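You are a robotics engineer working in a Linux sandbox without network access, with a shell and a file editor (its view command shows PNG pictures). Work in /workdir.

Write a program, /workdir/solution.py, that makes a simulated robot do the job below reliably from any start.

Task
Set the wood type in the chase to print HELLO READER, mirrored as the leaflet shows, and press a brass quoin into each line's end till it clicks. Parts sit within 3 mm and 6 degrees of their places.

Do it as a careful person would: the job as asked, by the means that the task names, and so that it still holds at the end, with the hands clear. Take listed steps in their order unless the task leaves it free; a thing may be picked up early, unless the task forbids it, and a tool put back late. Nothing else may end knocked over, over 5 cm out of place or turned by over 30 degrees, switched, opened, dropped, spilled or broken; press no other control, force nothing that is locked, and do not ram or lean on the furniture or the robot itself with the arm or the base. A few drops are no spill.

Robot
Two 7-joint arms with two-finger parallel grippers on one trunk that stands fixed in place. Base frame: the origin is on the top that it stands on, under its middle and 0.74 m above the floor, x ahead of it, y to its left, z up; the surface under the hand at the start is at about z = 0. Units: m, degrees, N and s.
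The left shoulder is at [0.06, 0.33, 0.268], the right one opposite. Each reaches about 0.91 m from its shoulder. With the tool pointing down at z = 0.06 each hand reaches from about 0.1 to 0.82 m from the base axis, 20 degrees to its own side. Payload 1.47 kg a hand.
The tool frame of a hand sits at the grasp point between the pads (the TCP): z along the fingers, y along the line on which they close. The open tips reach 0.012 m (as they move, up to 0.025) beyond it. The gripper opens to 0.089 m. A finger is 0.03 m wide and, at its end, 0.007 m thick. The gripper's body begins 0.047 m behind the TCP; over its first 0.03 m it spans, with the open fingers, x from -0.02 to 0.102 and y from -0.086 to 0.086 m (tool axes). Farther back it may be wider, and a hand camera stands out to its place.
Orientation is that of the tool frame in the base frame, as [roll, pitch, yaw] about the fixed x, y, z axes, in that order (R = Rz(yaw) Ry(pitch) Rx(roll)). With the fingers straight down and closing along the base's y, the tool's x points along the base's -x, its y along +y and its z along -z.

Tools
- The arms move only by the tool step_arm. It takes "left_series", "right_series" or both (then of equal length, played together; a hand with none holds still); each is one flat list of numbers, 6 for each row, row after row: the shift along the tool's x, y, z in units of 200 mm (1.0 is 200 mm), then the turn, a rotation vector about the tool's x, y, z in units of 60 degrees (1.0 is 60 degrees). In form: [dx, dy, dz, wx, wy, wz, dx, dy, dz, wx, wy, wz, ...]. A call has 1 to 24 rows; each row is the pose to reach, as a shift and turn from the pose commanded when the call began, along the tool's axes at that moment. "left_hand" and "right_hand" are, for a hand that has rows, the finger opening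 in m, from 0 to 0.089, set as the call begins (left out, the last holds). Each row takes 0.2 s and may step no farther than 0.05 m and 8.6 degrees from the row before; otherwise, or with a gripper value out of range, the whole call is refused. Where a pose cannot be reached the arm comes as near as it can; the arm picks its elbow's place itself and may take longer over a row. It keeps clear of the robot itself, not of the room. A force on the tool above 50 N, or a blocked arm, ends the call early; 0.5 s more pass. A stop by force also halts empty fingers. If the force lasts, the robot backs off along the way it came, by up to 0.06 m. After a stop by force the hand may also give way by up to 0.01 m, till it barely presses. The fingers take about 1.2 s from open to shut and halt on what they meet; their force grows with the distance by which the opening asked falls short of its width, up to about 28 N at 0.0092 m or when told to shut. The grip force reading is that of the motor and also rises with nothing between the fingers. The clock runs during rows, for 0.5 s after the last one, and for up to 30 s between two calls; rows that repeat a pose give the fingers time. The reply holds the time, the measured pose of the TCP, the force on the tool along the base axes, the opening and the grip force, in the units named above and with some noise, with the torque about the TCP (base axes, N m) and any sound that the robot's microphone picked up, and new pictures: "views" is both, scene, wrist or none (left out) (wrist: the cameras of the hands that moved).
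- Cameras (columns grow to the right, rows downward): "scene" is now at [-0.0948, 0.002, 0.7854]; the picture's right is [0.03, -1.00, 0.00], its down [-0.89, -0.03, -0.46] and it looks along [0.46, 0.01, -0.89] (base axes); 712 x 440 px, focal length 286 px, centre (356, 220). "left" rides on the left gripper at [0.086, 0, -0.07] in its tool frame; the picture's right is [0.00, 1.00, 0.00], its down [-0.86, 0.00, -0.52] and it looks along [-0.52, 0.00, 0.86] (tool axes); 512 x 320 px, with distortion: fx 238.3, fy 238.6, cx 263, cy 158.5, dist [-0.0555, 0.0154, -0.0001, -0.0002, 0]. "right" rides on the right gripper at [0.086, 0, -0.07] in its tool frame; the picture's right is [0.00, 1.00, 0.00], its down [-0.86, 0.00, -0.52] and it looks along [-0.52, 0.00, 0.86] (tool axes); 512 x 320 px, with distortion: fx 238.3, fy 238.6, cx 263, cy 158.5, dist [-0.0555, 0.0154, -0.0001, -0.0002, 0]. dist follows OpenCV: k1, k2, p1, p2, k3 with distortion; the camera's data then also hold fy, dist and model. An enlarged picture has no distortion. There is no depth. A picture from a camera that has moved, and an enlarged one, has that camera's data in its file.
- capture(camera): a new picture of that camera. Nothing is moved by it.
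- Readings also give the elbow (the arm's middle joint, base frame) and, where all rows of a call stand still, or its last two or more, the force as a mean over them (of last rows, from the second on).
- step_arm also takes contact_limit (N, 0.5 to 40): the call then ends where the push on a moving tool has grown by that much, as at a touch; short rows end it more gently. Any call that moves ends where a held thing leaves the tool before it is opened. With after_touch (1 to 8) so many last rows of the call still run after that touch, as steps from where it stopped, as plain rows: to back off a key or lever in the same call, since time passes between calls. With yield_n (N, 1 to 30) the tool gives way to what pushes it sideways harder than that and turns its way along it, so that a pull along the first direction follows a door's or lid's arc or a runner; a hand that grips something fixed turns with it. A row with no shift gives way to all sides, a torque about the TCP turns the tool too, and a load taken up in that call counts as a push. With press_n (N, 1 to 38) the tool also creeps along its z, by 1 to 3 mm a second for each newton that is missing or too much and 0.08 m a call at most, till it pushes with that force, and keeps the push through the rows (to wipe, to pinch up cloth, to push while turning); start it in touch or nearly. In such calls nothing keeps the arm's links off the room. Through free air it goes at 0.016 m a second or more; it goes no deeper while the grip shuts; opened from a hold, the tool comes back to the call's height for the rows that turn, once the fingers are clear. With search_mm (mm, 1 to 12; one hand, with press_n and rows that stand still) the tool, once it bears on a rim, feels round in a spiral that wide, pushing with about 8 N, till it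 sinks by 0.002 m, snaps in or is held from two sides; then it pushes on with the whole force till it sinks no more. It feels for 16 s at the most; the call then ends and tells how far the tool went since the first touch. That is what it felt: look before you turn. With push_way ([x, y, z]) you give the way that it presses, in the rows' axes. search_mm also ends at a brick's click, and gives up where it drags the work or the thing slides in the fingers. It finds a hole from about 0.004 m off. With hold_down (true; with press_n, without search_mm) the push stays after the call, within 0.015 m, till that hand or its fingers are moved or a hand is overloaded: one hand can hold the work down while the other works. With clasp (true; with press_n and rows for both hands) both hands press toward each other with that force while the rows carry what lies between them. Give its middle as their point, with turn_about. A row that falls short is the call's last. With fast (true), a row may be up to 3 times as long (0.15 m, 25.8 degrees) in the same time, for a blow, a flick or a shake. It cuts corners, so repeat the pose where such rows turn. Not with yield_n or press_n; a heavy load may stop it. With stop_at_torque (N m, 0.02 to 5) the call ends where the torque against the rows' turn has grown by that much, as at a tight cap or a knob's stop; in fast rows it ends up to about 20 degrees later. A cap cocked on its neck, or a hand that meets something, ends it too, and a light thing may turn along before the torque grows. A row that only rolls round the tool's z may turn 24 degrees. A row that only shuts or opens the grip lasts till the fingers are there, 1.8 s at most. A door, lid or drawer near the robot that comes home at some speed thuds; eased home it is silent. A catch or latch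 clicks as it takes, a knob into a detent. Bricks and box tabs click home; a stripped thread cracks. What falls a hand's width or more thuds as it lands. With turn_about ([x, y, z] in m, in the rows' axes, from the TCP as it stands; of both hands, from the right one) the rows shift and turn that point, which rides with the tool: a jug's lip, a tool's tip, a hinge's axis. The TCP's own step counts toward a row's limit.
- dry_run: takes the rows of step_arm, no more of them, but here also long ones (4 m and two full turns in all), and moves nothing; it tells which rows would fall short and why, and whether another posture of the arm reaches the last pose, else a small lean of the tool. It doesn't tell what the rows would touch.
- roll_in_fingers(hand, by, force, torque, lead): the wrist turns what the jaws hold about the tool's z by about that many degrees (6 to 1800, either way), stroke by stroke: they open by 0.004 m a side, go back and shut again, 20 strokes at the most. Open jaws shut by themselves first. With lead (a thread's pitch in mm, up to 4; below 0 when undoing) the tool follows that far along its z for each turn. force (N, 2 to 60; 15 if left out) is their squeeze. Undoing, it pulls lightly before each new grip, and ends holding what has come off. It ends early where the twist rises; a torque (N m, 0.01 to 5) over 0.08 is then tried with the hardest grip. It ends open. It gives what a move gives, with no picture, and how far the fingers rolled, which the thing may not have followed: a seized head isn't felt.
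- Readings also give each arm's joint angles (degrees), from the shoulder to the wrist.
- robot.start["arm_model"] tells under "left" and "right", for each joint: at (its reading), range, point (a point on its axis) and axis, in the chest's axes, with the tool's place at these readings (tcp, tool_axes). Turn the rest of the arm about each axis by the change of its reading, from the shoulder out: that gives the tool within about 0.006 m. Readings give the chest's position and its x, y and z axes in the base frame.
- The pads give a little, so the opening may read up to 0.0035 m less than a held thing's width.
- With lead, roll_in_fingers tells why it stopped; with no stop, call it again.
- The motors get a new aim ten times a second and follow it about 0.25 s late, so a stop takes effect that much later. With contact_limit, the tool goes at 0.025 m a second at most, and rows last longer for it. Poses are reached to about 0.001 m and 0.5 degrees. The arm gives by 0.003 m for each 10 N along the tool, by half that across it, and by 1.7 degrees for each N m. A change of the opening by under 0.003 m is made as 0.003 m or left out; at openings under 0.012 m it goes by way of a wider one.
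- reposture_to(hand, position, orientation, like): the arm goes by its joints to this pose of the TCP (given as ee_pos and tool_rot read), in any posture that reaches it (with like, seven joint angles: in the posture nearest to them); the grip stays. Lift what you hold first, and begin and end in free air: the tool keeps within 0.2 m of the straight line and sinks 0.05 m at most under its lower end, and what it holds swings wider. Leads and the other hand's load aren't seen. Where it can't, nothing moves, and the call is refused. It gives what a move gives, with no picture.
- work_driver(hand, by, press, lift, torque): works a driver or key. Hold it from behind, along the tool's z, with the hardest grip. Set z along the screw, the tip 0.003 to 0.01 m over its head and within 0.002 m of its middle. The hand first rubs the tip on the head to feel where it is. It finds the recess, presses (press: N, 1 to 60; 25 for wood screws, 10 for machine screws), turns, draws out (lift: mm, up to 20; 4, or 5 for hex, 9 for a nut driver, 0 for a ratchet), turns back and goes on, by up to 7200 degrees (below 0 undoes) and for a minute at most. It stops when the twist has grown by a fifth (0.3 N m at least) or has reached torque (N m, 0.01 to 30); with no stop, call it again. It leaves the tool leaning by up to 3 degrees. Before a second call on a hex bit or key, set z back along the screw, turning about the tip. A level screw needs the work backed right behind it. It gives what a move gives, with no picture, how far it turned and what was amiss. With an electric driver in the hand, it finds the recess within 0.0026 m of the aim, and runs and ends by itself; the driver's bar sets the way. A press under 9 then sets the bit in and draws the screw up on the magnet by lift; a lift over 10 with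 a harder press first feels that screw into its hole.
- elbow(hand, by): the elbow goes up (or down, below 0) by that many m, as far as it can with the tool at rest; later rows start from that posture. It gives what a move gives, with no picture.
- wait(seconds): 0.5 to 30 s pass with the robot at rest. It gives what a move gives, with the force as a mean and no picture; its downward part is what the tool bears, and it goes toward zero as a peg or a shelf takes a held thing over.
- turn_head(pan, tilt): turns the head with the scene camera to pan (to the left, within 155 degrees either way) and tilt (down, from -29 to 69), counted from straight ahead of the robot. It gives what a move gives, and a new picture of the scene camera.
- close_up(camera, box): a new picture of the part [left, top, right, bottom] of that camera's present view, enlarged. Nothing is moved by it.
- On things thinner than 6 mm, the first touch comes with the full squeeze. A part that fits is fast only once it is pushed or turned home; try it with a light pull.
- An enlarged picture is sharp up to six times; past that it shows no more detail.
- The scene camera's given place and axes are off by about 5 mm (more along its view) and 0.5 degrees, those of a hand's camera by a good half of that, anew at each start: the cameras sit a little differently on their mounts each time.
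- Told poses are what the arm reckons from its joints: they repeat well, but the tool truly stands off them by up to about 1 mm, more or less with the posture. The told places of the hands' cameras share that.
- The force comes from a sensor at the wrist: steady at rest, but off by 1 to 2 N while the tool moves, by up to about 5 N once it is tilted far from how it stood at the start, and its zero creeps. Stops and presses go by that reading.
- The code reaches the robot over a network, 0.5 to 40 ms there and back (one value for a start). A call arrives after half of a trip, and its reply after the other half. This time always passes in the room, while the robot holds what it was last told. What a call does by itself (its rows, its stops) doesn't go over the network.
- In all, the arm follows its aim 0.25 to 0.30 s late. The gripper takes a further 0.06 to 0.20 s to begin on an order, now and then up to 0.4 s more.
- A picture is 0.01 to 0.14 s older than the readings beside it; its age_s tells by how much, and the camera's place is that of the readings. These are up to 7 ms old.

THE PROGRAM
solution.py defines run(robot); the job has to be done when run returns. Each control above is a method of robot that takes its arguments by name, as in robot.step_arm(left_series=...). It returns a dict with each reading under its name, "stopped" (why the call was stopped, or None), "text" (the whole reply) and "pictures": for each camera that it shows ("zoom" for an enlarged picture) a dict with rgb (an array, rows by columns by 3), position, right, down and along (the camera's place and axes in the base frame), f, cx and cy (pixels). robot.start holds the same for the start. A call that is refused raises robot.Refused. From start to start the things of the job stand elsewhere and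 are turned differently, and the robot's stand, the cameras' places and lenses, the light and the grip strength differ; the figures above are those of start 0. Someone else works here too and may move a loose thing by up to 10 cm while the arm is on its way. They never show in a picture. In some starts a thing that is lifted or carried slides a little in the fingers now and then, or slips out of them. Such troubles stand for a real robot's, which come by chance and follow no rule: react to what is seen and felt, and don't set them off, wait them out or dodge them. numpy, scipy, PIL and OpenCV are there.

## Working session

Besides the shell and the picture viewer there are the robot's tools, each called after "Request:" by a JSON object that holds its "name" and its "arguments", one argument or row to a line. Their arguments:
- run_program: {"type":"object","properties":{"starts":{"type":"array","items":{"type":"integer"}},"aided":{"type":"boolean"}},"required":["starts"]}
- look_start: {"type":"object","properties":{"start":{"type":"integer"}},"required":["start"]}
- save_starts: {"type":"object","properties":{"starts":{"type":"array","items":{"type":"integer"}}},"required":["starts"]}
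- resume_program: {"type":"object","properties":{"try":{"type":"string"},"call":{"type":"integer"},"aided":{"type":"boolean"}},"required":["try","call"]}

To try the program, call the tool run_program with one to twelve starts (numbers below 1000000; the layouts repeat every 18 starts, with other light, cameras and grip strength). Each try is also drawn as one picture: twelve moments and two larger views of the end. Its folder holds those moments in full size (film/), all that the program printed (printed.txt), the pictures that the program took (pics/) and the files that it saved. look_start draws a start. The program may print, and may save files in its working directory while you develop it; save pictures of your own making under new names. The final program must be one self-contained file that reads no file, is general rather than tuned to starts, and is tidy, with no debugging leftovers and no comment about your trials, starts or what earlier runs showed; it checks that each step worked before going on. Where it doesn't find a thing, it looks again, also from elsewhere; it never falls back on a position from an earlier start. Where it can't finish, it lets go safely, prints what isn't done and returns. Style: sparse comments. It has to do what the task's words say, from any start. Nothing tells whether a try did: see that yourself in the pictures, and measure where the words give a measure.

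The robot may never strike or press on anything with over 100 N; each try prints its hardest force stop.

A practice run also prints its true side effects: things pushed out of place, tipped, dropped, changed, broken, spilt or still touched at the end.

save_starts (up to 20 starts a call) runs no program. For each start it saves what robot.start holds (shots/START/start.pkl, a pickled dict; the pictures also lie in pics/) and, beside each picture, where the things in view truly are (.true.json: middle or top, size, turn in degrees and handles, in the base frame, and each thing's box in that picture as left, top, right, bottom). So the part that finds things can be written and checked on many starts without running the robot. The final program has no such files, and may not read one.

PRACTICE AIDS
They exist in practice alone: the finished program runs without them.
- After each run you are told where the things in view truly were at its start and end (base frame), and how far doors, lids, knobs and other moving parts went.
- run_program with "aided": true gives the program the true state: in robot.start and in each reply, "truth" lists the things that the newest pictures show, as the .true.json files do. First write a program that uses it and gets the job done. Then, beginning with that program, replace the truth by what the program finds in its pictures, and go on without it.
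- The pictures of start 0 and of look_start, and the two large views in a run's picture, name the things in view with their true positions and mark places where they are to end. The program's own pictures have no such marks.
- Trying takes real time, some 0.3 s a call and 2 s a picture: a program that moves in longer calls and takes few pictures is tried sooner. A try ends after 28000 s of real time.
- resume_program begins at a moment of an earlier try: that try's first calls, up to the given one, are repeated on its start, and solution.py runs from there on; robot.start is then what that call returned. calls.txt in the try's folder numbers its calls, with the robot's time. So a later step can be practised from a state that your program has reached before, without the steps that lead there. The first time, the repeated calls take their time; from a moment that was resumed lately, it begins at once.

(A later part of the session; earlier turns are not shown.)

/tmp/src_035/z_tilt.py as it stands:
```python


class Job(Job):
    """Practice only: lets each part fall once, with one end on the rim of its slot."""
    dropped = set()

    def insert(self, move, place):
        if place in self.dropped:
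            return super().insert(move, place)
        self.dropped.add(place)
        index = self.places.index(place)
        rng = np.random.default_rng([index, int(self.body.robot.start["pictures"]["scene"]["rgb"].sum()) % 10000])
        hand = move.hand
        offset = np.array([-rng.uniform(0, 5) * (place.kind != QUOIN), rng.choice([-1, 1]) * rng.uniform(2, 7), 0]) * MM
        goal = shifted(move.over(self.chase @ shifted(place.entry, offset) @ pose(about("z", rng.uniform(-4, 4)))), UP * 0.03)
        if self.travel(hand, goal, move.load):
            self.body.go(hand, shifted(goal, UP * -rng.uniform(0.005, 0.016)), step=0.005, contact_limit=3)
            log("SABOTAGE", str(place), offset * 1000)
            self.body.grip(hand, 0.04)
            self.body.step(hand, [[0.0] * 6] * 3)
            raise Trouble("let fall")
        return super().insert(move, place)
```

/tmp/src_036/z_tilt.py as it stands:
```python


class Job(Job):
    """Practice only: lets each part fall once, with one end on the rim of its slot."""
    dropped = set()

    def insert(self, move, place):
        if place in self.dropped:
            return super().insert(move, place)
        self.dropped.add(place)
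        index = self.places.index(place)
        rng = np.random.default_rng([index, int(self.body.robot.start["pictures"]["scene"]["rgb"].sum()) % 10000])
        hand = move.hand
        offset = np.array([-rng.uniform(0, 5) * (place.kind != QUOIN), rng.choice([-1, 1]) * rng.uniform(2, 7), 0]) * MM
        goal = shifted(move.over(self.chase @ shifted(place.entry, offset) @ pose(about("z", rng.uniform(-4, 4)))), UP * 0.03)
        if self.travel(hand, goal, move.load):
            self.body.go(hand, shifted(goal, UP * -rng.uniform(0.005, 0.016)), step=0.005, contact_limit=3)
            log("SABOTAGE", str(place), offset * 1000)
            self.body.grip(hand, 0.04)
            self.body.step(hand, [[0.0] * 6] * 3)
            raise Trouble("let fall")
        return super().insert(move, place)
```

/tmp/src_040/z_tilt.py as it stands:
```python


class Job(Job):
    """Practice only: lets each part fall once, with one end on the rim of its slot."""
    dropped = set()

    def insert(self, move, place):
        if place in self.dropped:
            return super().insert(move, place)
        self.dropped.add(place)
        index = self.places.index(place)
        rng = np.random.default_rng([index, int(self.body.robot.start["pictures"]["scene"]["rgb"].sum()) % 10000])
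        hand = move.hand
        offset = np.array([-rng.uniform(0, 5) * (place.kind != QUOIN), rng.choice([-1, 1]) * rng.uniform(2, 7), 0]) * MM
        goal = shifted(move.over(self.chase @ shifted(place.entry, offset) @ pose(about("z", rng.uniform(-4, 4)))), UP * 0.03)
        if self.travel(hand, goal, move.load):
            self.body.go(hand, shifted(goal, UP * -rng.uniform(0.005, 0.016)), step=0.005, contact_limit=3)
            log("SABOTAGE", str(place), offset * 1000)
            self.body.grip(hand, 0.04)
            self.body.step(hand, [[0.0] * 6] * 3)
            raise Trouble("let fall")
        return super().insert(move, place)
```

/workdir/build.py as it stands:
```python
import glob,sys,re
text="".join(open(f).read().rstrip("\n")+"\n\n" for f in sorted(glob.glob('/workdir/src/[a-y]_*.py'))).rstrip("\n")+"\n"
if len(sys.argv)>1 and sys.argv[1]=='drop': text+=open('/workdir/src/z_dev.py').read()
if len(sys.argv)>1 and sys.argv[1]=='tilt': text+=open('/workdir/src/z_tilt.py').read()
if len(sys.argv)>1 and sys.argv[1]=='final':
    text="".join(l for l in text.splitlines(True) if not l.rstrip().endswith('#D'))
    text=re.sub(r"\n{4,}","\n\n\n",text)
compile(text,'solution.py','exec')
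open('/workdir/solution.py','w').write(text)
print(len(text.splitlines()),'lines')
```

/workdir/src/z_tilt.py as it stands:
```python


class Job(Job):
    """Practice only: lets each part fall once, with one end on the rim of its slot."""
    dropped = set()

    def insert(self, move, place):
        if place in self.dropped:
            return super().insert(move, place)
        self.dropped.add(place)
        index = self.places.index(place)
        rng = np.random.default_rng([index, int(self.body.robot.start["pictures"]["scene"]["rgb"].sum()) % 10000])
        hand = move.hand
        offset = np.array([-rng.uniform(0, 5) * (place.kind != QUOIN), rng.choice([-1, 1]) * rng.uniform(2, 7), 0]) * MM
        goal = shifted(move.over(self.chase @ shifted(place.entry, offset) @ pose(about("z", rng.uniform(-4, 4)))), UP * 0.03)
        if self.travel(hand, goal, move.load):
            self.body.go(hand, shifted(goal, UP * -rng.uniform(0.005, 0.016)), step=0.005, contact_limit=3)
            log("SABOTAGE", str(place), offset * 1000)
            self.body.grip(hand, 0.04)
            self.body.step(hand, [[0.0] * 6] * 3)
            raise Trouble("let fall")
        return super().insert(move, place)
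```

Request:
{"name": "run_program", "arguments": {
  "starts": [5016,5017,5018,5019,5020,5021,5023,5025,5032,5028,5024,5033],
  "aided": false
}}

```text
start 5016: the program ran to its end; ended at 549 s after 349 calls; force stops 0; side effects: none; picture: runs/040_start5016/film.png
truly, at the start (base frame, m): letter h block middle [0.238, 0.087, 0.012], turned 78.0 degrees; letter e block middle [0.388, -0.44, 0.012], turned 2.0 degrees; letter l block middle [0.453, -0.092, 0.012], turned 5.0 degrees; letter o block middle [0.104, -0.004, 0.012], turned 82.0 degrees; letter r block middle [0.218, -0.308, 0.012], turned 132.0 degrees; letter e block middle [0.159, -0.05, 0.012], turned 179.0 degrees; letter a block middle [0.46, -0.248, 0.012], turned 4.0 degrees; letter d block middle [0.081, -0.141, 0.012], turned 166.0 degrees; letter e block middle [0.503, -0.546, 0.012], turned 74.0 degrees; letter r block middle [0.384, -0.17, 0.012], turned 99.0 degrees; brass quoin middle [0.207, -0.206, 0.008], turned 99.0 degrees; brass quoin middle [0.458, -0.332, 0.008], turned -110.0 degrees; letter p block middle [0.387, -0.055, 0.012], turned -89.0 degrees; teal pen blank middle [0.407, -0.72, 0.087], turned -90.0 degrees; type leaflet middle [0.606, -0.239, 0.133], turned -88.0 degrees; letter b block middle [0.253, -0.115, 0.012], turned -90.0 degrees
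truly, at the end (base frame, m): letter h block middle [0.344, -0.33, 0.02], turned -90.0 degrees; letter e block middle [0.344, -0.307, 0.02], turned -90.0 degrees; letter l block middle [0.344, -0.267, 0.02], turned -90.0 degrees; letter l block middle [0.344, -0.287, 0.02], turned -90.0 degrees; letter o block middle [0.344, -0.245, 0.02], turned 90.0 degrees; letter r block middle [0.292, -0.347, 0.02], turned -90.0 degrees; letter e block middle [0.292, -0.325, 0.02], turned -90.0 degrees; letter a block middle [0.292, -0.301, 0.02], turned -90.0 degrees; letter d block middle [0.292, -0.274, 0.02], turned -90.0 degrees; letter e block middle [0.292, -0.251, 0.02], turned -90.0 degrees; letter r block middle [0.292, -0.229, 0.02], turned -90.0 degrees; brass quoin middle [0.344, -0.223, 0.018], turned 90.0 degrees; brass quoin middle [0.292, -0.208, 0.018], turned 90.0 degrees
Both lines are set and locked.

start 5017: the program ran to its end; ended at 516 s after 333 calls; force stops 0; side effects: none; picture: runs/040_start5017/film.png
truly, at the start (base frame, m): letter h block middle [0.468, 0.266, 0.012], turned 74.0 degrees; letter e block middle [0.196, 0.0, 0.012], turned 7.0 degrees; letter l block middle [0.439, 0.089, 0.012], turned 111.0 degrees; letter l block middle [0.368, -0.185, 0.012], turned 96.0 degrees; letter o block middle [0.181, 0.129, 0.012], turned -132.0 degrees; letter r block middle [0.172, 0.062, 0.012], turned 145.0 degrees; letter e block middle [0.476, 0.147, 0.012], turned 103.0 degrees; letter a block middle [0.322, -0.085, 0.012], turned -68.0 degrees; letter d block middle [0.325, 0.337, 0.012], turned -14.0 degrees; letter e block middle [0.253, -0.078, 0.012], turned 58.0 degrees; letter r block middle [0.287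, 0.403, 0.012], turned -65.0 degrees; brass quoin middle [0.181, 0.189, 0.008], turned -7.0 degrees; brass quoin middle [0.105, 0.039, 0.008], turned 154.0 degrees; letter p block middle [0.387, 0.345, 0.012], turned -89.0 degrees; letter b block middle [0.253, 0.285, 0.012], turned -90.0 degrees; letter f block middle [0.253, -0.165, 0.012], turned -95.0 degrees
truly, at the end (base frame, m): letter h block middle [0.344, 0.07, 0.02], turned -90.0 degrees; letter e block middle [0.292, 0.149, 0.02], turned -90.0 degrees; letter l block middle [0.344, 0.113, 0.02], turned -90.0 degrees; letter l block middle [0.344, 0.133, 0.02], turned -90.0 degrees; letter o block middle [0.344, 0.155, 0.02], turned -90.0 degrees; letter r block middle [0.292, 0.053, 0.02], turned -90.0 degrees; letter e block middle [0.344, 0.093, 0.02], turned -90.0 degrees; letter a block middle [0.292, 0.099, 0.02], turned -90.0 degrees; letter d block middle [0.292, 0.126, 0.02], turned -90.0 degrees; letter e block middle [0.292, 0.075, 0.02], turned -90.0 degrees; letter r block middle [0.292, 0.171, 0.02], turned -90.0 degrees; brass quoin middle [0.292, 0.192, 0.018], turned 89.0 degrees; brass quoin middle [0.344, 0.177, 0.018], turned 90.0 degrees
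Both lines are set and locked.

start 5018: the program ran to its end; ended at 558 s after 368 calls; force stops 0; side effects: none; picture: runs/040_start5018/film.png
truly, at the start (base frame, m): letter h block middle [0.255, 0.249, 0.012], turned 119.0 degrees; letter e block middle [0.418, -0.032, 0.012], turned 169.0 degrees; letter l block middle [0.258, -0.117, 0.012], turned -107.0 degrees; letter l block middle [0.458, -0.087, 0.012], turned 66.0 degrees; letter o block middle [0.2, 0.088, 0.012], turned -89.0 degrees; letter r block middle [0.156, 0.04, 0.012], turned 23.0 degrees; letter e block middle [0.186, 0.188, 0.012], turned -56.0 degrees; letter a block middle [0.196, -0.188, 0.012], turned 153.0 degrees; letter d block middle [0.465, 0.204, 0.012], turned 8.0 degrees; letter e block middle [0.195, -0.121, 0.012], turned 141.0 degrees; letter r block middle [0.441, 0.062, 0.012], turned 34.0 degrees; brass quoin middle [0.051, -0.07, 0.008], turned 122.0 degrees; brass quoin middle [0.171, -0.054, 0.008], turned -171.0 degrees; type leaflet middle [0.611, 0.026, 0.133], turned -95.0 degrees; letter p block middle [0.387, 0.245, 0.012], turned -89.0 degrees; letter f block middle [0.253, -0.265, 0.012], turned -95.0 degrees
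truly, at the end (base frame, m): letter h block middle [0.344, -0.03, 0.02], turned -90.0 degrees; letter e block middle [0.344, -0.007, 0.02], turned -90.0 degrees; letter l block middle [0.344, 0.013, 0.02], turned -90.0 degrees; letter l block middle [0.344, 0.033, 0.02], turned -90.0 degrees; letter o block middle [0.344, 0.055, 0.02], turned 90.0 degrees; letter r block middle [0.292, 0.071, 0.02], turned -90.0 degrees; letter e block middle [0.292, 0.049, 0.02], turned -90.0 degrees; letter a block middle [0.292, -0.001, 0.02], turned -90.0 degrees; letter d block middle [0.292, 0.026, 0.02], turned -90.0 degrees; letter e block middle [0.292, -0.025, 0.02], turned -90.0 degrees; letter r block middle [0.292, -0.047, 0.02], turned -90.0 degrees; brass quoin middle [0.344, 0.077, 0.018], turned 90.0 degrees; brass quoin middle [0.292, 0.092, 0.018], turned -90.0 degrees
the E of HELLO: stopped on the way: stopped in row 8 (right hand): the held thing left the tool; the commanded pose is now the measured one
the O of HELLO: stopped on the way: stopped in row 17 (right hand): the held thing left the tool; the commanded pose is now the measured one
the E of READER: stopped on the way: stopped in row 4 (right hand): the held thing left the tool; the commanded pose is now the measured one
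Both lines are set and locked.

start 5019: the program ran to its end; ended at 574 s after 387 calls; force stops 0; side effects: none; picture: runs/040_start5019/film.png
truly, at the start (base frame, m): letter h block middle [0.101, -0.132, 0.012], turned 45.0 degrees; letter e block middle [0.174, -0.328, 0.012], turned -79.0 degrees; letter l block middle [0.158, 0.055, 0.012], turned 162.0 degrees; letter l block middle [0.16, -0.271, 0.012], turned 142.0 degrees; letter o block middle [0.3, -0.266, 0.012], turned -133.0 degrees; letter r block middle [0.254, -0.04, 0.012], turned -90.0 degrees; letter e block middle [0.228, -0.267, 0.012], turned 119.0 degrees; letter a block middle [0.489, -0.127, 0.012], turned 80.0 degrees; letter d block middle [0.384, -0.087, 0.012], turned 114.0 degrees; letter e block middle [0.484, -0.209, 0.012], turned -3.0 degrees; letter r block middle [0.148, 0.132, 0.012], turned 139.0 degrees; brass quoin middle [0.355, -0.313, 0.008], turned -112.0 degrees; brass quoin middle [0.569, -0.334, 0.008], turned -29.0 degrees; type leaflet middle [0.626, -0.043, 0.133], turned -41.0 degrees; letter f block middle [0.508, -0.433, 0.012], turned -50.0 degrees; letter p block middle [0.242, 0.023, 0.012], turned -44.0 degrees
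truly, at the end (base frame, m): letter h block middle [0.406, -0.202, 0.02], turned -45.0 degrees; letter e block middle [0.313, -0.183, 0.02], turned -45.0 degrees; letter l block middle [0.375, -0.172, 0.02], turned -45.0 degrees; letter l block middle [0.361, -0.158, 0.02], turned -45.0 degrees; letter o block middle [0.346, -0.142, 0.02], turned -45.0 degrees; letter r block middle [0.381, -0.251, 0.02], turned -45.0 degrees; letter e block middle [0.389, -0.186, 0.02], turned -45.0 degrees; letter a block middle [0.348, -0.219, 0.02], turned -45.0 degrees; letter d block middle [0.33, -0.2, 0.02], turned -45.0 degrees; letter e block middle [0.365, -0.235, 0.02], turned -45.0 degrees; letter r block middle [0.298, -0.168, 0.02], turned -45.0 degrees; brass quoin middle [0.283, -0.153, 0.018], turned 135.0 degrees; brass quoin middle [0.33, -0.127, 0.018], turned 135.0 degrees
the quoin of HELLO: the grip missed
the E of READER: fell short
the E of READER: no room to set it down
Both lines are set and locked.

start 5020: the program ran to its end; ended at 662 s after 420 calls; force stops 0; side effects: none; picture: runs/040_start5020/film.png
truly, at the start (base frame, m): letter h block middle [0.095, -0.037, 0.012], turned 127.0 degrees; letter e block middle [0.609, -0.386, 0.012], turned -152.0 degrees; letter l block middle [0.174, -0.033, 0.012], turned -176.0 degrees; letter l block middle [0.494, -0.284, 0.012], turned -113.0 degrees; letter o block middle [0.274, -0.269, 0.012], turned -87.0 degrees; letter r block middle [0.281, -0.338, 0.012], turned -96.0 degrees; letter e block middle [0.235, -0.147, 0.012], turned -46.0 degrees; letter a block middle [0.295, -0.038, 0.012], turned -173.0 degrees; letter d block middle [0.183, -0.201, 0.012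], turned 9.0 degrees; letter e block middle [0.595, -0.279, 0.012], turned 109.0 degrees; letter r block middle [0.491, -0.159, 0.012], turned 41.0 degrees; brass quoin middle [0.419, -0.371, 0.008], turned -12.0 degrees; brass quoin middle [0.425, -0.113, 0.008], turned -145.0 degrees; type leaflet middle [0.539, 0.003, 0.133], turned -51.0 degrees; letter p block middle [0.242, 0.023, 0.012], turned -44.0 degrees; letter f block middle [0.508, -0.433, 0.012], turned -50.0 degrees
truly, at the end (base frame, m): letter h block middle [0.406, -0.202, 0.02], turned -45.0 degrees; letter e block middle [0.314, -0.183, 0.02], turned -45.0 degrees; letter l block middle [0.375, -0.172, 0.02], turned -45.0 degrees; letter l block middle [0.361, -0.158, 0.02], turned -45.0 degrees; letter o block middle [0.345, -0.142, 0.02], turned -45.0 degrees; letter r block middle [0.298, -0.168, 0.02], turned -45.0 degrees; letter e block middle [0.389, -0.186, 0.02], turned -45.0 degrees; letter a block middle [0.348, -0.219, 0.02], turned -45.0 degrees; letter d block middle [0.33, -0.2, 0.02], turned -45.0 degrees; letter e block middle [0.365, -0.235, 0.02], turned -45.0 degrees; letter r block middle [0.381, -0.251, 0.02], turned -45.0 degrees; brass quoin middle [0.33, -0.127, 0.018], turned 135.0 degrees; brass quoin middle [0.283, -0.153, 0.018], turned 135.0 degrees
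the R of READER: stopped on the way: stopped in row 16 (left hand): the held thing left the tool; the commanded pose is now the measured one
the R of READER: it slipped out
Both lines are set and locked.

start 5021: the program ran to its end; ended at 522 s after 348 calls; force stops 0; side effects: none; picture: runs/040_start5021/film.png
truly, at the start (base frame, m): letter h block middle [0.329, 0.333, 0.012], turned 35.0 degrees; letter e block middle [0.435, 0.048, 0.012], turned 75.0 degrees; letter l block middle [0.453, -0.016, 0.012], turned -49.0 degrees; letter l block middle [0.212, -0.178, 0.012], turned 162.0 degrees; letter o block middle [0.191, 0.138, 0.012], turned -58.0 degrees; letter r block middle [0.367, -0.115, 0.012], turned -17.0 degrees; letter e block middle [0.162, 0.258, 0.012], turned 41.0 degrees; letter a block middle [0.16, 0.015, 0.012], turned -149.0 degrees; letter d block middle [0.206, 0.084, 0.012], turned -62.0 degrees; letter e block middle [0.401, -0.252, 0.012], turned -83.0 degrees; letter r block middle [0.395, 0.157, 0.012], turned 108.0 degrees; brass quoin middle [0.109, -0.125, 0.008], turned 107.0 degrees; brass quoin middle [0.473, -0.136, 0.008], turned 130.0 degrees; letter p block middle [0.387, 0.245, 0.012], turned -89.0 degrees; letter b block middle [0.253, 0.185, 0.012], turned -90.0 degrees; type leaflet middle [0.609, 0.09, 0.133], turned -90.0 degrees
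truly, at the end (base frame, m): letter h block middle [0.344, -0.03, 0.02], turned -90.0 degrees; letter e block middle [0.344, -0.007, 0.02], turned -90.0 degrees; letter l block middle [0.344, 0.033, 0.02], turned -90.0 degrees; letter l block middle [0.344, 0.014, 0.02], turned -90.0 degrees; letter o block middle [0.344, 0.055, 0.02], turned 90.0 degrees; letter r block middle [0.292, 0.071, 0.02], turned -90.0 degrees; letter e block middle [0.292, 0.049, 0.02], turned -90.0 degrees; letter a block middle [0.292, -0.001, 0.02], turned -90.0 degrees; letter d block middle [0.292, 0.026, 0.02], turned -90.0 degrees; letter e block middle [0.292, -0.025, 0.02], turned -90.0 degrees; letter r block middle [0.292, -0.047, 0.02], turned -90.0 degrees; brass quoin middle [0.344, 0.077, 0.018], turned 90.0 degrees; brass quoin middle [0.292, 0.092, 0.018], turned 90.0 degrees
the quoin of READER: it slipped out
Both lines are set and locked.

start 5023: the program ran to its end; ended at 496 s after 312 calls; force stops 0; side effects: none; picture: runs/040_start5023/film.png
truly, at the start (base frame, m): letter h block middle [0.375, 0.18, 0.012], turned 11.0 degrees; letter e block middle [0.387, -0.162, 0.012], turned -20.0 degrees; letter l block middle [0.181, 0.113, 0.012], turned 163.0 degrees; letter l block middle [0.297, -0.133, 0.012], turned 106.0 degrees; letter o block middle [0.441, -0.034, 0.012], turned -35.0 degrees; letter r block middle [0.144, -0.13, 0.012], turned -40.0 degrees; letter e block middle [0.194, 0.206, 0.012], turned -72.0 degrees; letter a block middle [0.389, -0.272, 0.012], turned 169.0 degrees; letter d block middle [0.458, 0.187, 0.012], turned -99.0 degrees; letter e block middle [0.175, 0.002, 0.012], turned -151.0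 degrees; letter r block middle [0.468, 0.111, 0.012], turned -150.0 degrees; brass quoin middle [0.169, 0.056, 0.008], turned 155.0 degrees; brass quoin middle [0.228, -0.025, 0.008], turned -85.0 degrees; letter p block middle [0.387, 0.245, 0.012], turned -89.0 degrees; type leaflet middle [0.632, 0.025, 0.133], turned -90.0 degrees; letter b block middle [0.253, 0.185, 0.012], turned -90.0 degrees
truly, at the end (base frame, m): letter h block middle [0.344, -0.03, 0.02], turned -90.0 degrees; letter e block middle [0.292, -0.025, 0.02], turned -90.0 degrees; letter l block middle [0.344, 0.033, 0.02], turned -90.0 degrees; letter l block middle [0.344, 0.013, 0.02], turned -90.0 degrees; letter o block middle [0.344, 0.055, 0.02], turned -90.0 degrees; letter r block middle [0.292, 0.071, 0.02], turned -90.0 degrees; letter e block middle [0.292, 0.049, 0.02], turned -90.0 degrees; letter a block middle [0.292, -0.001, 0.02], turned -90.0 degrees; letter d block middle [0.292, 0.026, 0.02], turned -90.0 degrees; letter e block middle [0.344, -0.007, 0.02], turned -90.0 degrees; letter r block middle [0.292, -0.047, 0.02], turned -90.0 degrees; brass quoin middle [0.344, 0.077, 0.018], turned 90.0 degrees; brass quoin middle [0.292, 0.092, 0.018], turned 90.0 degrees
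Both lines are set and locked.

start 5025: the program ran to its end; ended at 626 s after 404 calls; force stops 0; side effects: none; picture: runs/040_start5025/film.png
truly, at the start (base frame, m): letter h block middle [0.114, 0.108, 0.012], turned -53.0 degrees; letter e block middle [0.215, -0.281, 0.012], turned 158.0 degrees; letter l block middle [0.368, -0.039, 0.012], turned 100.0 degrees; letter o block middle [0.006, -0.147, 0.012], turned -109.0 degrees; letter r block middle [0.243, -0.232, 0.012], turned 103.0 degrees; letter e block middle [0.3, 0.038, 0.012], turned -175.0 degrees; letter a block middle [0.272, -0.294, 0.012], turned -128.0 degrees; letter d block middle [0.251, 0.141, 0.012], turned 73.0 degrees; letter e block middle [0.494, -0.174, 0.012], turned -88.0 degrees; letter r block middle [0.24, -0.045, 0.012], turned -88.0 degrees; brass quoin middle [0.426, -0.31, 0.008], turned 47.0 degrees; brass quoin middle [0.593, -0.348, 0.008], turned -106.0 degrees; letter f block middle [0.508, -0.433, 0.012], turned -50.0 degrees; blue ball bead middle [0.58, -0.497, 0.016], turned -45.0 degrees; pen end knob middle [0.614, -0.463, 0.016], turned -45.0 degrees; type leaflet middle [0.632, -0.082, 0.133], turned -45.0 degrees
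truly, at the end (base frame, m): letter h block middle [0.406, -0.203, 0.02], turned -45.0 degrees; letter e block middle [0.313, -0.184, 0.02], turned -45.0 degrees; letter l block middle [0.375, -0.171, 0.02], turned -45.0 degrees; letter l block middle [0.361, -0.158, 0.02], turned -45.0 degrees; letter o block middle [0.346, -0.142, 0.02], turned 135.0 degrees; letter r block middle [0.298, -0.168, 0.02], turned -45.0 degrees; letter e block middle [0.365, -0.235, 0.02], turned -45.0 degrees; letter a block middle [0.348, -0.219, 0.02], turned -45.0 degrees; letter d block middle [0.33, -0.2, 0.02], turned -45.0 degrees; letter e block middle [0.389, -0.186, 0.02], turned -45.0 degrees; letter r block middle [0.381, -0.251, 0.02], turned -45.0 degrees; brass quoin middle [0.33, -0.127, 0.018], turned 135.0 degrees; brass quoin middle [0.283, -0.153, 0.018], turned -45.0 degrees
the quoin of HELLO: it slipped out
the quoin of READER: it slipped out
the quoin of READER: stopped on the way: stopped in row 11 (right hand): the held thing left the tool; the commanded pose is now the measured one
Both lines are set and locked.

start 5032: the program ran to its end; ended at 519 s after 317 calls; force stops 0; side effects: none; picture: runs/040_start5032/film.png
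truly, at the start (base frame, m): letter h block middle [0.163, 0.137, 0.012], turned 31.0 degrees; letter e block middle [0.436, -0.198, 0.012], turned 7.0 degrees; letter l block middle [0.341, 0.25, 0.012], turned -178.0 degrees; letter l block middle [0.346, -0.17, 0.012], turned 6.0 degrees; letter o block middle [0.223, -0.047, 0.012], turned 133.0 degrees; letter r block middle [0.44, -0.126, 0.012], turned 49.0 degrees; letter e block middle [0.188, 0.066, 0.012], turned -116.0 degrees; letter a block middle [0.363, 0.194, 0.012], turned 126.0 degrees; letter d block middle [0.421, 0.12, 0.012], turned 76.0 degrees; letter e block middle [0.199, -0.104, 0.012], turned -83.0 degrees; letter r block middle [0.194, 0.232, 0.012], turned -4.0 degrees; brass quoin middle [0.193, 0.004, 0.008], turned 69.0 degrees; brass quoin middle [0.413, -0.07, 0.008], turned -16.0 degrees; teal pen blank middle [0.407, -0.42, 0.087], turned -90.0 degrees; letter f block middle [0.253, -0.265, 0.012], turned -95.0 degrees; type leaflet middle [0.597, -0.002, 0.133], turned -94.0 degrees
truly, at the end (base frame, m): letter h block middle [0.344, -0.03, 0.02], turned -90.0 degrees; letter e block middle [0.292, 0.049, 0.02], turned -90.0 degrees; letter l block middle [0.344, 0.033, 0.02], turned -90.0 degrees; letter l block middle [0.344, 0.013, 0.02], turned -90.0 degrees; letter o block middle [0.344, 0.055, 0.02], turned 90.0 degrees; letter r block middle [0.292, -0.047, 0.02], turned -90.0 degrees; letter e block middle [0.292, -0.025, 0.02], turned -90.0 degrees; letter a block middle [0.292, -0.001, 0.02], turned -90.0 degrees; letter d block middle [0.292, 0.026, 0.02], turned -90.0 degrees; letter e block middle [0.344, -0.007, 0.02], turned -90.0 degrees; letter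 r block middle [0.292, 0.071, 0.02], turned -90.0 degrees; brass quoin middle [0.292, 0.092, 0.018], turned 91.0 degrees; brass quoin middle [0.344, 0.077, 0.018], turned 91.0 degrees
Both lines are set and locked.

start 5028: the program ran to its end; ended at 524 s after 346 calls; force stops 0; side effects: none; picture: runs/040_start5028/film.png
truly, at the start (base frame, m): letter h block middle [0.189, 0.282, 0.012], turned -63.0 degrees; letter e block middle [0.451, 0.073, 0.012], turned 44.0 degrees; letter l block middle [0.189, 0.097, 0.012], turned 155.0 degrees; letter l block middle [0.112, 0.109, 0.012], turned 170.0 degrees; letter o block middle [0.408, 0.137, 0.012], turned 102.0 degrees; letter r block middle [0.185, 0.219, 0.012], turned 75.0 degrees; letter e block middle [0.531, 0.386, 0.012], turned -59.0 degrees; letter a block middle [0.199, -0.072, 0.012], turned -19.0 degrees; letter d block middle [0.377, 0.492, 0.012], turned -176.0 degrees; letter e block middle [0.33, -0.137, 0.012], turned 117.0 degrees; letter r block middle [0.429, 0.204, 0.012], turned -67.0 degrees; brass quoin middle [0.404, -0.05, 0.008], turned 79.0 degrees; brass quoin middle [0.486, 0.132, 0.008], turned -25.0 degrees; type leaflet middle [0.628, 0.115, 0.133], turned -91.0 degrees; letter p block middle [0.387, 0.345, 0.012], turned -89.0 degrees; letter f block middle [0.253, -0.165, 0.012], turned -95.0 degrees
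truly, at the end (base frame, m): letter h block middle [0.344, 0.07, 0.02], turned -90.0 degrees; letter e block middle [0.292, 0.075, 0.02], turned -90.0 degrees; letter l block middle [0.344, 0.114, 0.02], turned -90.0 degrees; letter l block middle [0.344, 0.133, 0.02], turned -90.0 degrees; letter o block middle [0.344, 0.155, 0.02], turned -90.0 degrees; letter r block middle [0.292, 0.053, 0.02], turned -90.0 degrees; letter e block middle [0.292, 0.149, 0.02], turned -90.0 degrees; letter a block middle [0.292, 0.099, 0.02], turned -90.0 degrees; letter d block middle [0.292, 0.126, 0.02], turned -90.0 degrees; letter e block middle [0.344, 0.093, 0.02], turned -90.0 degrees; letter r block middle [0.292, 0.171, 0.02], turned -90.0 degrees; brass quoin middle [0.344, 0.177, 0.018], turned 90.0 degrees; brass quoin middle [0.292, 0.192, 0.018], turned 90.0 degrees
Both lines are set and locked.

start 5024: the program ran to its end; ended at 616 s after 381 calls; force stops 0; side effects: none; picture: runs/040_start5024/film.png
truly, at the start (base frame, m): letter h block middle [0.135, -0.208, 0.012], turned -54.0 degrees; letter e block middle [0.372, -0.072, 0.012], turned 10.0 degrees; letter l block middle [0.409, -0.031, 0.012], turned -44.0 degrees; letter l block middle [0.309, -0.373, 0.012], turned 179.0 degrees; letter o block middle [0.186, 0.002, 0.012], turned 122.0 degrees; letter r block middle [0.449, -0.108, 0.012], turned 171.0 degrees; letter e block middle [0.065, 0.134, 0.012], turned -154.0 degrees; letter a block middle [0.331, -0.456, 0.012], turned 26.0 degrees; letter d block middle [0.241, 0.089, 0.012], turned 41.0 degrees; letter e block middle [0.39, -0.287, 0.012], turned 171.0 degrees; letter r block middle [0.21,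 -0.231, 0.012], turned -10.0 degrees; brass quoin middle [0.358, 0.007, 0.008], turned 69.0 degrees; brass quoin middle [0.221, -0.334, 0.008], turned 144.0 degrees; type leaflet middle [0.519, 0.047, 0.133], turned -45.0 degrees; letter f block middle [0.437, -0.362, 0.012], turned -50.0 degrees; blue ball bead middle [0.509, -0.426, 0.016], turned -45.0 degrees
truly, at the end (base frame, m): letter h block middle [0.336, -0.132, 0.02], turned -45.0 degrees; letter e block middle [0.243, -0.112, 0.02], turned -45.0 degrees; letter l block middle [0.29, -0.087, 0.02], turned -45.0 degrees; letter l block middle [0.304, -0.101, 0.02], turned -45.0 degrees; letter o block middle [0.275, -0.072, 0.02], turned -45.0 degrees; letter r block middle [0.31, -0.181, 0.02], turned -45.0 degrees; letter e block middle [0.295, -0.164, 0.02], turned -45.0 degrees; letter a block middle [0.277, -0.148, 0.02], turned -45.0 degrees; letter d block middle [0.259, -0.129, 0.02], turned -45.0 degrees; letter e block middle [0.319, -0.115, 0.02], turned -45.0 degrees; letter r block middle [0.227, -0.097, 0.02], turned -46.0 degrees; brass quoin middle [0.212, -0.082, 0.018], turned 136.0 degrees; brass quoin middle [0.26, -0.056, 0.019], turned 134.0 degrees
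the H of HELLO: the grip missed
Both lines are set and locked.

start 5033: the program ran to its end; ended at 580 s after 381 calls; force stops 0; side effects: none; picture: runs/040_start5033/film.png
truly, at the start (base frame, m): letter h block middle [0.269, 0.055, 0.012], turned -132.0 degrees; letter e block middle [0.159, -0.15, 0.012], turned 2.0 degrees; letter l block middle [0.387, -0.229, 0.012], turned 124.0 degrees; letter l block middle [0.506, -0.279, 0.012], turned 157.0 degrees; letter r block middle [0.596, -0.204, 0.012], turned 90.0 degrees; letter e block middle [0.357, 0.005, 0.012], turned 121.0 degrees; letter a block middle [0.201, -0.342, 0.012], turned 130.0 degrees; letter d block middle [0.188, 0.042, 0.012], turned -177.0 degrees; letter e block middle [0.194, -0.211, 0.012], turned 125.0 degrees; letter r block middle [0.086, -0.13, 0.012], turned 107.0 degrees; brass quoin middle [0.465, -0.128, 0.008], turned -74.0 degrees; brass quoin middle [0.356, -0.324, 0.008], turned 104.0 degrees; type leaflet middle [0.565, 0.041, 0.133], turned -44.0 degrees; letter f block middle [0.437, -0.362, 0.012], turned -50.0 degrees; blue ball bead middle [0.509, -0.426, 0.016], turned -45.0 degrees; pen end knob middle [0.543, -0.392, 0.016], turned -45.0 degrees
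truly, at the end (base frame, m): letter h block middle [0.335, -0.132, 0.02], turned -45.0 degrees; letter e block middle [0.319, -0.115, 0.02], turned -45.0 degrees; letter l block middle [0.305, -0.101, 0.02], turned -45.0 degrees; letter l block middle [0.291, -0.087, 0.02], turned -45.0 degrees; letter o block middle [0.275, -0.071, 0.02], turned -45.0 degrees; letter r block middle [0.311, -0.18, 0.02], turned -45.0 degrees; letter e block middle [0.295, -0.165, 0.02], turned -45.0 degrees; letter a block middle [0.278, -0.148, 0.02], turned -45.0 degrees; letter d block middle [0.259, -0.129, 0.02], turned -45.0 degrees; letter e block middle [0.242, -0.113, 0.02], turned -45.0 degrees; letter r block middle [0.227, -0.097, 0.02], turned -45.0 degrees; brass quoin middle [0.26, -0.056, 0.018], turned 135.0 degrees; brass quoin middle [0.212, -0.082, 0.018], turned 135.0 degrees
the L of HELLO: the grip missed
Both lines are set and locked.
```

```bash
cd /workdir && python - <<'E'
import re
for s in (5024,5019):
    L=[l.split() for l in open(f'runs/040_start{s}/calls.txt')]
    run=0
    for i,l in enumerate(L):
        if l[3]=='step_arm': run+=1
        else:
            if run>=7: print(s,'steps',[(x[0],x[1]) for x in L[i-run:i]])
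            run=0
E
```

```text
5024 steps [('215', '372.9'), ('216', '373.7'), ('217', '375.2'), ('218', '376.8'), ('219', '377.7'), ('220', '379.0'), ('221', '380.8'), ('222', '381.9'), ('223', '383.0'), ('224', '384.2'), ('225', '385.3'), ('226', '386.5'), ('227', '387.8'), ('228', '389.0')]
5024 steps [('238', '404.4'), ('239', '405.2'), ('240', '406.5'), ('241', '407.2'), ('242', '409.0'), ('243', '410.8'), ('244', '412.0'), ('245', '413.5')]
5024 steps [('271', '451.4'), ('272', '452.1'), ('273', '453.3'), ('274', '454.1'), ('275', '455.9'), ('276', '458.0'), ('277', '459.4'), ('278', '461.0')]
5024 steps [('361', '595.0'), ('362', '595.7'), ('363', '597.7'), ('364', '599.2'), ('365', '600.1'), ('366', '601.5'), ('367', '603.0'), ('368', '604.1'), ('369', '605.3'), ('370', '606.4'), ('371', '607.8'), ('372', '608.9')]
5019 steps [('129', '202.0'), ('130', '202.7'), ('131', '203.9'), ('132', '204.7'), ('133', '206.0'), ('134', '206.7'), ('135', '208.5'), ('136', '210.4'), ('137', '211.4'), ('138', '212.9')]
5019 steps [('204', '318.8'), ('205', '319.5'), ('206', '320.8'), ('207', '321.5'), ('208', '323.7'), ('209', '325.1'), ('210', '326.1'), ('211', '327.4'), ('212', '328.9'), ('213', '330.0'), ('214', '331.1'), ('215', '332.2'), ('216', '333.4'), ('217', '334.7'), ('218', '335.9')]
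5019 steps [('368', '552.0'), ('369', '554.3'), ('370', '555.2'), ('371', '556.7'), ('372', '558.2'), ('373', '559.3'), ('374', '560.5'), ('375', '561.6'), ('376', '562.7'), ('377', '564.1'), ('378', '565.2')]
```

View /workdir/runs/040_start5019/film.png

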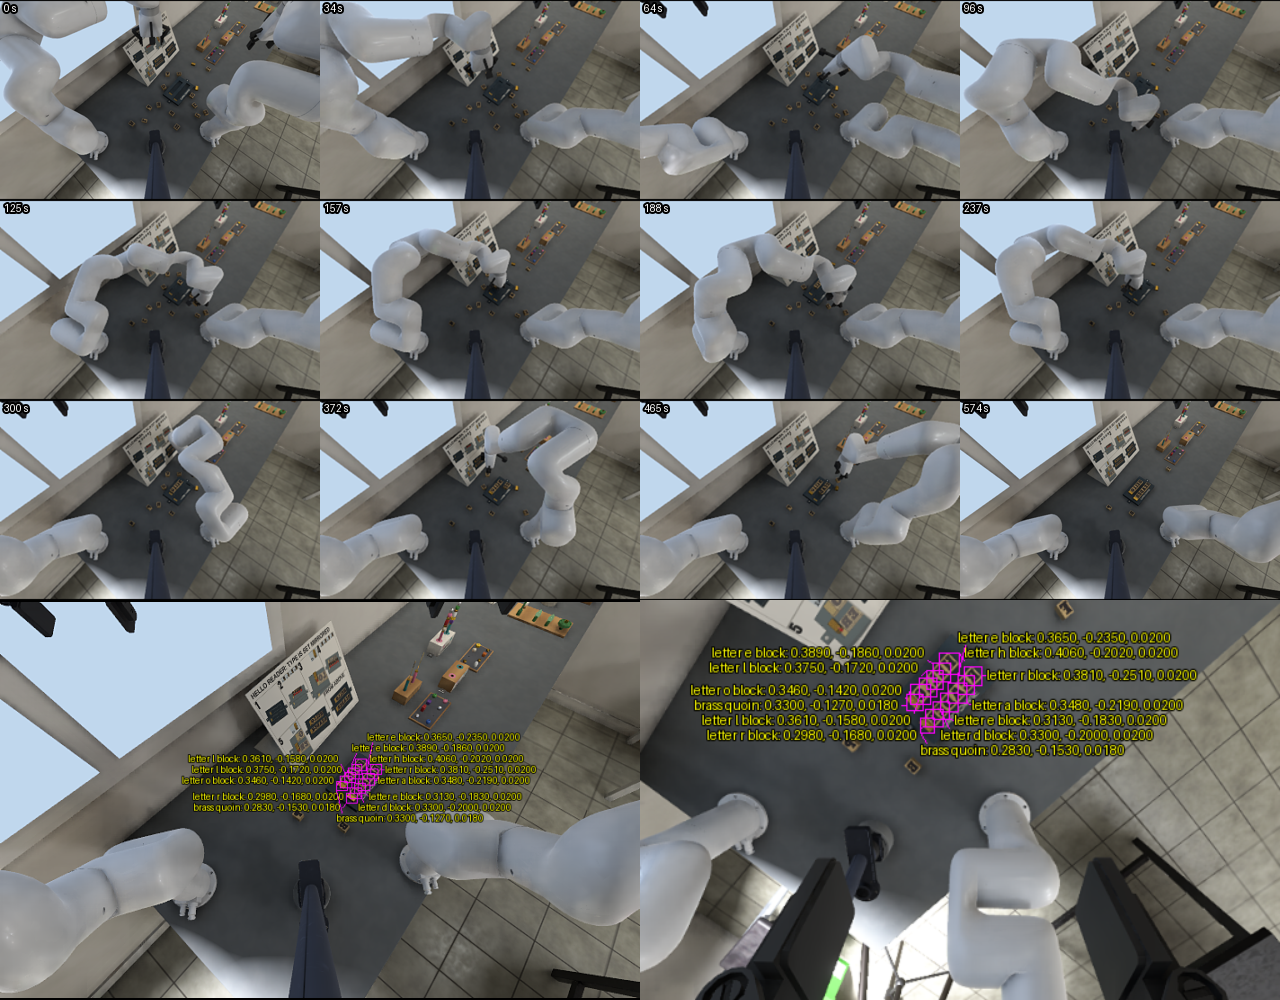

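```bash
cd /workdir && cat > solution.py <<'E'
def run(robot):
    s = robot.start
    print({k: s.get(k) for k in ("heard", "left_contact_force", "right_contact_force", "left_ee_pos", "right_ee_pos")})
E
```

```text
(no output)
```

Request:
{"name": "resume_program", "arguments": {
  "try": "040_start5024",
  "call": 226
}}

```text
start 5024: the program ran to its end; ended at 386 s after 0 calls; force stops 0; side effects: type quoin1 is still touched; picture: runs/041_start5024/film.png
truly, at the start (base frame, m): letter h block middle [0.135, -0.208, 0.012], turned -54.0 degrees; letter e block middle [0.372, -0.072, 0.012], turned 10.0 degrees; letter l block middle [0.409, -0.031, 0.012], turned -44.0 degrees; letter l block middle [0.309, -0.373, 0.012], turned 179.0 degrees; letter o block middle [0.186, 0.002, 0.012], turned 122.0 degrees; letter r block middle [0.449, -0.108, 0.012], turned 171.0 degrees; letter e block middle [0.065, 0.134, 0.012], turned -154.0 degrees; letter a block middle [0.331, -0.456, 0.012], turned 26.0 degrees; letter d block middle [0.241, 0.089, 0.012], turned 41.0 degrees; letter e block middle [0.39, -0.287, 0.012], turned 171.0 degrees; letter r block middle [0.21, -0.231, 0.012], turned -10.0 degrees; brass quoin middle [0.358, 0.007, 0.008], turned 69.0 degrees; brass quoin middle [0.221, -0.334, 0.008], turned 144.0 degrees; type leaflet middle [0.519, 0.047, 0.133], turned -45.0 degrees; letter f block middle [0.437, -0.362, 0.012], turned -50.0 degrees; blue ball bead middle [0.509, -0.426, 0.016], turned -45.0 degrees
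truly, at the end (base frame, m): letter e block middle [0.372, -0.072, 0.012], turned 10.0 degrees; letter l block middle [0.29, -0.087, 0.02], turned -45.0 degrees; letter l block middle [0.304, -0.101, 0.02], turned -45.0 degrees; letter o block middle [0.275, -0.072, 0.02], turned -45.0 degrees; letter r block middle [0.449, -0.108, 0.012], turned 171.0 degrees; letter e block middle [0.065, 0.134, 0.012], turned -154.0 degrees; letter a block middle [0.331, -0.456, 0.012], turned 26.0 degrees; letter d block middle [0.241, 0.089, 0.012], turned 41.0 degrees; letter e block middle [0.319, -0.115, 0.02], turned -45.0 degrees; letter r block middle [0.21, -0.231, 0.012], turned -10.0 degrees; brass quoin middle [0.358, 0.007, 0.008], turned 69.0 degrees; brass quoin middle [0.26, -0.056, 0.019], turned 133.0 degrees; letter b block middle [0.119, -0.044, 0.012], turned -45.0 degrees; letter p block middle [0.171, 0.093, 0.012], turned -44.0 degrees; type leaflet middle [0.519, 0.047, 0.133], turned -45.0 degrees; letter f block middle [0.437, -0.362, 0.012], turned -50.0 degrees
{'heard': 'snap', 'left_contact_force': [0.1, -0.2, -0.1], 'right_contact_force': [-2.8, -1.9, 25.4], 'left_ee_pos': [0.2698, 0.2398, 0.6003], 'right_ee_pos': [0.2545, -0.0497, 0.0531]}
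```

```bash
cd /workdir && cat runs/03[3-8]_*/trace.txt | grep heard | sed 's/.*heard//' | sort | uniq -c; python build.py
```

```text
     12  snap
      1  thud
2079 lines
```

Request:
{"name": "run_program", "arguments": {
  "starts": [5019]
}}

```text
start 5019: the program ran to its end; ended at 464 s after 337 calls; force stops 0; side effects: none; picture: runs/042_start5019/film.png
truly, at the start (base frame, m): letter h block middle [0.101, -0.132, 0.012], turned 45.0 degrees; letter e block middle [0.174, -0.328, 0.012], turned -79.0 degrees; letter l block middle [0.158, 0.055, 0.012], turned 162.0 degrees; letter l block middle [0.16, -0.271, 0.012], turned 142.0 degrees; letter o block middle [0.3, -0.266, 0.012], turned -133.0 degrees; letter r block middle [0.254, -0.04, 0.012], turned -90.0 degrees; letter e block middle [0.228, -0.267, 0.012], turned 119.0 degrees; letter a block middle [0.489, -0.127, 0.012], turned 80.0 degrees; letter d block middle [0.384, -0.087, 0.012], turned 114.0 degrees; letter e block middle [0.484, -0.209, 0.012], turned -3.0 degrees; letter r block middle [0.148, 0.132, 0.012], turned 139.0 degrees; brass quoin middle [0.355, -0.313, 0.008], turned -112.0 degrees; brass quoin middle [0.569, -0.334, 0.008], turned -29.0 degrees; type leaflet middle [0.626, -0.043, 0.133], turned -41.0 degrees; letter f block middle [0.508, -0.433, 0.012], turned -50.0 degrees; letter p block middle [0.242, 0.023, 0.012], turned -44.0 degrees
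truly, at the end (base frame, m): letter h block middle [0.406, -0.202, 0.02], turned -45.0 degrees; letter e block middle [0.181, -0.327, 0.012], turned -79.0 degrees; letter l block middle [0.375, -0.172, 0.02], turned -45.0 degrees; letter l block middle [0.361, -0.158, 0.02], turned -45.0 degrees; letter o block middle [0.346, -0.142, 0.02], turned -45.0 degrees; letter r block middle [0.381, -0.251, 0.02], turned -45.0 degrees; letter e block middle [0.389, -0.186, 0.02], turned -45.0 degrees; letter a block middle [0.348, -0.218, 0.02], turned -45.0 degrees; letter d block middle [0.33, -0.199, 0.02], turned -45.0 degrees; letter e block middle [0.365, -0.235, 0.02], turned -45.0 degrees; letter r block middle [0.148, 0.132, 0.012], turned 139.0 degrees; brass quoin middle [0.355, -0.313, 0.008], turned -112.0 degrees; brass quoin middle [0.33, -0.127, 0.018], turned 135.0 degrees
the E of READER: fell short
the E of READER: no room to set it down
the E of READER: no room to set it down
the E of READER: no room to set it down
Stopped: the E of READER could not be set
Not done: the E of READER, the R of READER, the quoin of READER
```

```bash
cd /workdir && n=$(grep -n "fell short" runs/042_start5019/trace.txt | head -1 | cut -d: -f1); sed -n "$((n-14)),$((n+40))p" runs/042_start5019/trace.txt | cut -c1-260
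```

```text
[352 p63 t407] grip 30.000 24.700 [-0.3 -0.9 -0.1] 0.760
[358 p63 t413]   travel r 21 [ 38. -16. -12. 162.  -6.  34.  76.] [ 0. -0. -0.  0. -0. -0.  0.] 
[358 p64 t413] held [1.3 0.8 0. ] 0.000 0.687
[358 p64 t413] slot [ 0.1  0.2 -0.3] 0.973 -0.649
[360 p64 t415] insert [0. 0. 0.] 8.800 [-0.2 -0.8 -0.1] True
[363 p64 t417] insert [-0.4  0.7  0. ] -0.200 [-0.6 -0.9  0.6] True
[365 p64 t419] slide [-2.1 -0.4  0.2] [-1.5  0.4 -0.1] True
[367 p65 t422] placed the D of READER (-1.6 0.5 0.0 y0.3) 0.964
[371 p65 t422] MOVE the E of READER right staging (167.9 -330.6 30.2 y11.3) lean -28 0.033 [ 0.  -8.5 18.7]
[374 p65 t428]   travel r 9 [ 34. -32. -33. 170. -19.  68.  10.] [ 0.  0. -0. -0.  0.  0.  0.] 
[374 p66 t428] hover 
[374 p66 t428] tracked [-1.5 -3.1  0. ] 0.255 0.867
[374 p66 t428]   off 3.419 0.255 3.557
[377 p66 t432] grip 20.700 25.000 [-0.2 -0.9  0.4] 0.286
[378 p66 t433] TROUBLE fell short
[379 p66 t434] DRY right hand would fall short: row 1 (row 1: the arm would meet the robot's body; short by 0.041 m and 0.0 degrees; another posture of the arm reaches the last pose)
[379 p66 t434] DRY right hand would fall short: row 1 (row 1: the arm would meet the robot's body; short by 0.041 m and 0.0 degrees; another posture of the arm reaches the last pose)
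[380 p66 t434] DRY right hand would fall short: row 1 (row 1: the arm would meet the robot's body; short by 0.041 m and 0.0 degrees; another posture of the arm reaches the last pose)
[380 p66 t434] DRY right hand would fall short: row 1 (row 1: the arm would meet the robot's body; short by 0.041 m and 0.0 degrees; another posture of the arm reaches the last pose)
[380 p66 t434] DRY right hand would fall short: row 1 (row 1: the arm would meet the robot's body; short by 0.041 m and 0.0 degrees; another posture of the arm reaches the last pose)
[381 p66 t434] DRY right hand would fall short: row 1 (row 1: the arm would meet the robot's body; short by 0.041 m and 0.0 degrees; another posture of the arm reaches the last pose)
[381 p66 t434] DRY right hand would fall short: row 1 (row 1: the arm would meet the robot's body; short by 0.041 m and 0.0 degrees; another posture of the arm reaches the last pose)
[381 p66 t434] DRY right hand would fall short: row 1 (row 1: the arm would meet the robot's body; short by 0.041 m and 0.0 degrees; another posture of the arm reaches the last pose)
[381 p66 t434] DRY right hand would fall short: row 1 (row 1: the arm would meet the robot's body; short by 0.041 m and 0.0 degrees; another posture of the arm reaches the last pose)
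[381 p66 t434] DRY right hand would fall short: row 1 (row 1: the arm would meet the robot's body; short by 0.041 m and 0.0 degrees; another posture of the arm reaches the last pose)
[382 p66 t434] DRY right hand would fall short: row 1 (row 1: the arm would meet the robot's body; short by 0.041 m and 0.0 degrees; another posture of the arm reaches the last pose)
[382 p66 t434] DRY right hand would fall short: row 1 (row 1: the arm would meet the robot's body; short by 0.041 m and 0.0 degrees; another posture of the arm reaches the last pose)
[382 p67 t434] NOWAY to park right
[382 p67 t434]   retrace 1
[383 p67 t435] TROUBLE no room to set it down
[384 p67 t436] DRY right hand would fall short: row 1 (row 1: the arm would meet the robot's body; short by 0.029 m and 0.0 degrees; another posture of the arm reaches the last pose)
[384 p67 t436] DRY right hand would fall short: row 1 (row 1: the arm would meet the robot's body; short by 0.029 m and 0.0 degrees; another posture of the arm reaches the last pose)
[384 p67 t436] DRY right hand would fall short: row 1 (row 1: the arm would meet the robot's body; short by 0.029 m and 0.0 degrees; another posture of the arm reaches the last pose)
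[384 p67 t436] DRY right hand would fall short: row 1 (row 1: the arm would meet the robot's body; short by 0.029 m and 0.0 degrees; another posture of the arm reaches the last pose)
[384 p67 t436] DRY right hand would fall short: row 1 (row 1: the arm would meet the robot's body; short by 0.029 m and 0.0 degrees; another posture of the arm reaches the last pose)
[385 p67 t436] DRY right hand would fall short: row 1 (row 1: the arm would meet the robot's body; short by 0.029 m and 0.0 degrees; another posture of the arm reaches the last pose)
[385 p67 t436] DRY right hand would fall short: row 1 (row 1: the arm would meet the robot's body; short by 0.029 m and 0.0 degrees; another posture of the arm reaches the last pose)
[385 p67 t436] DRY right hand would fall short: row 1 (row 1: the arm would meet the robot's body; short by 0.029 m and 0.0 degrees; another posture of the arm reaches the last pose)
[385 p67 t436] DRY right hand would fall short: row 1 (row 1: the arm would meet the robot's body; short by 0.029 m and 0.0 degrees; another posture of the arm reaches the last pose)
[385 p67 t436] DRY right hand would fall short: row 1 (row 1: the arm would meet the robot's body; short by 0.029 m and 0.0 degrees; another posture of the arm reaches the last pose)
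[386 p67 t436] DRY right hand would fall short: row 1 (row 1: the arm would meet the robot's body; short by 0.029 m and 0.0 degrees; another posture of the arm reaches the last pose)
[386 p67 t436] DRY right hand would fall short: row 1 (row 1: the arm would meet the robot's body; short by 0.029 m and 0.0 degrees; another posture of the arm reaches the last pose)
[386 p68 t436] NOWAY to park right
[395 p68 t442] TROUBLE no room to set it down
[395 p68 t443] DRY right hand would fall short: row 1 (row 1: the arm would meet the robot's body; short by 0.028 m and 0.0 degrees; another posture of the arm reaches the last pose)
[396 p68 t443] DRY right hand would fall short: row 1 (row 1: the arm would meet the robot's body; short by 0.028 m and 0.0 degrees; another posture of the arm reaches the last pose)
[396 p68 t443] DRY right hand would fall short: row 1 (row 1: the arm would meet the robot's body; short by 0.028 m and 0.0 degrees; another posture of the arm reaches the last pose)
[396 p68 t443] DRY right hand would fall short: row 1 (row 1: the arm would meet the robot's body; short by 0.028 m and 0.0 degrees; another posture of the arm reaches the last pose)
[396 p68 t443] DRY right hand would fall short: row 1 (row 1: the arm would meet the robot's body; short by 0.028 m and 0.0 degrees; another posture of the arm reaches the last pose)
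[396 p68 t443] DRY right hand would fall short: row 1 (row 1: the arm would meet the robot's body; short by 0.028 m and 0.0 degrees; another posture of the arm reaches the last pose)
[397 p68 t443] DRY right hand would fall short: row 1 (row 1: the arm would meet the robot's body; short by 0.028 m and 0.0 degrees; another posture of the arm reaches the last pose)
[397 p68 t443] DRY right hand would fall short: row 1 (row 1: the arm would meet the robot's body; short by 0.028 m and 0.0 degrees; another posture of the arm reaches the last pose)
[397 p68 t443] DRY right hand would fall short: row 1 (row 1: the arm would meet the robot's body; short by 0.028 m and 0.0 degrees; another posture of the arm reaches the last pose)
[397 p68 t443] DRY right hand would fall short: row 1 (row 1: the arm would meet the robot's body; short by 0.028 m and 0.0 degrees; another posture of the arm reaches the last pose)
[397 p68 t443] DRY right hand would fall short: row 1 (row 1: the arm would meet the robot's body; short by 0.028 m and 0.0 degrees; another posture of the arm reaches the last pose)
```

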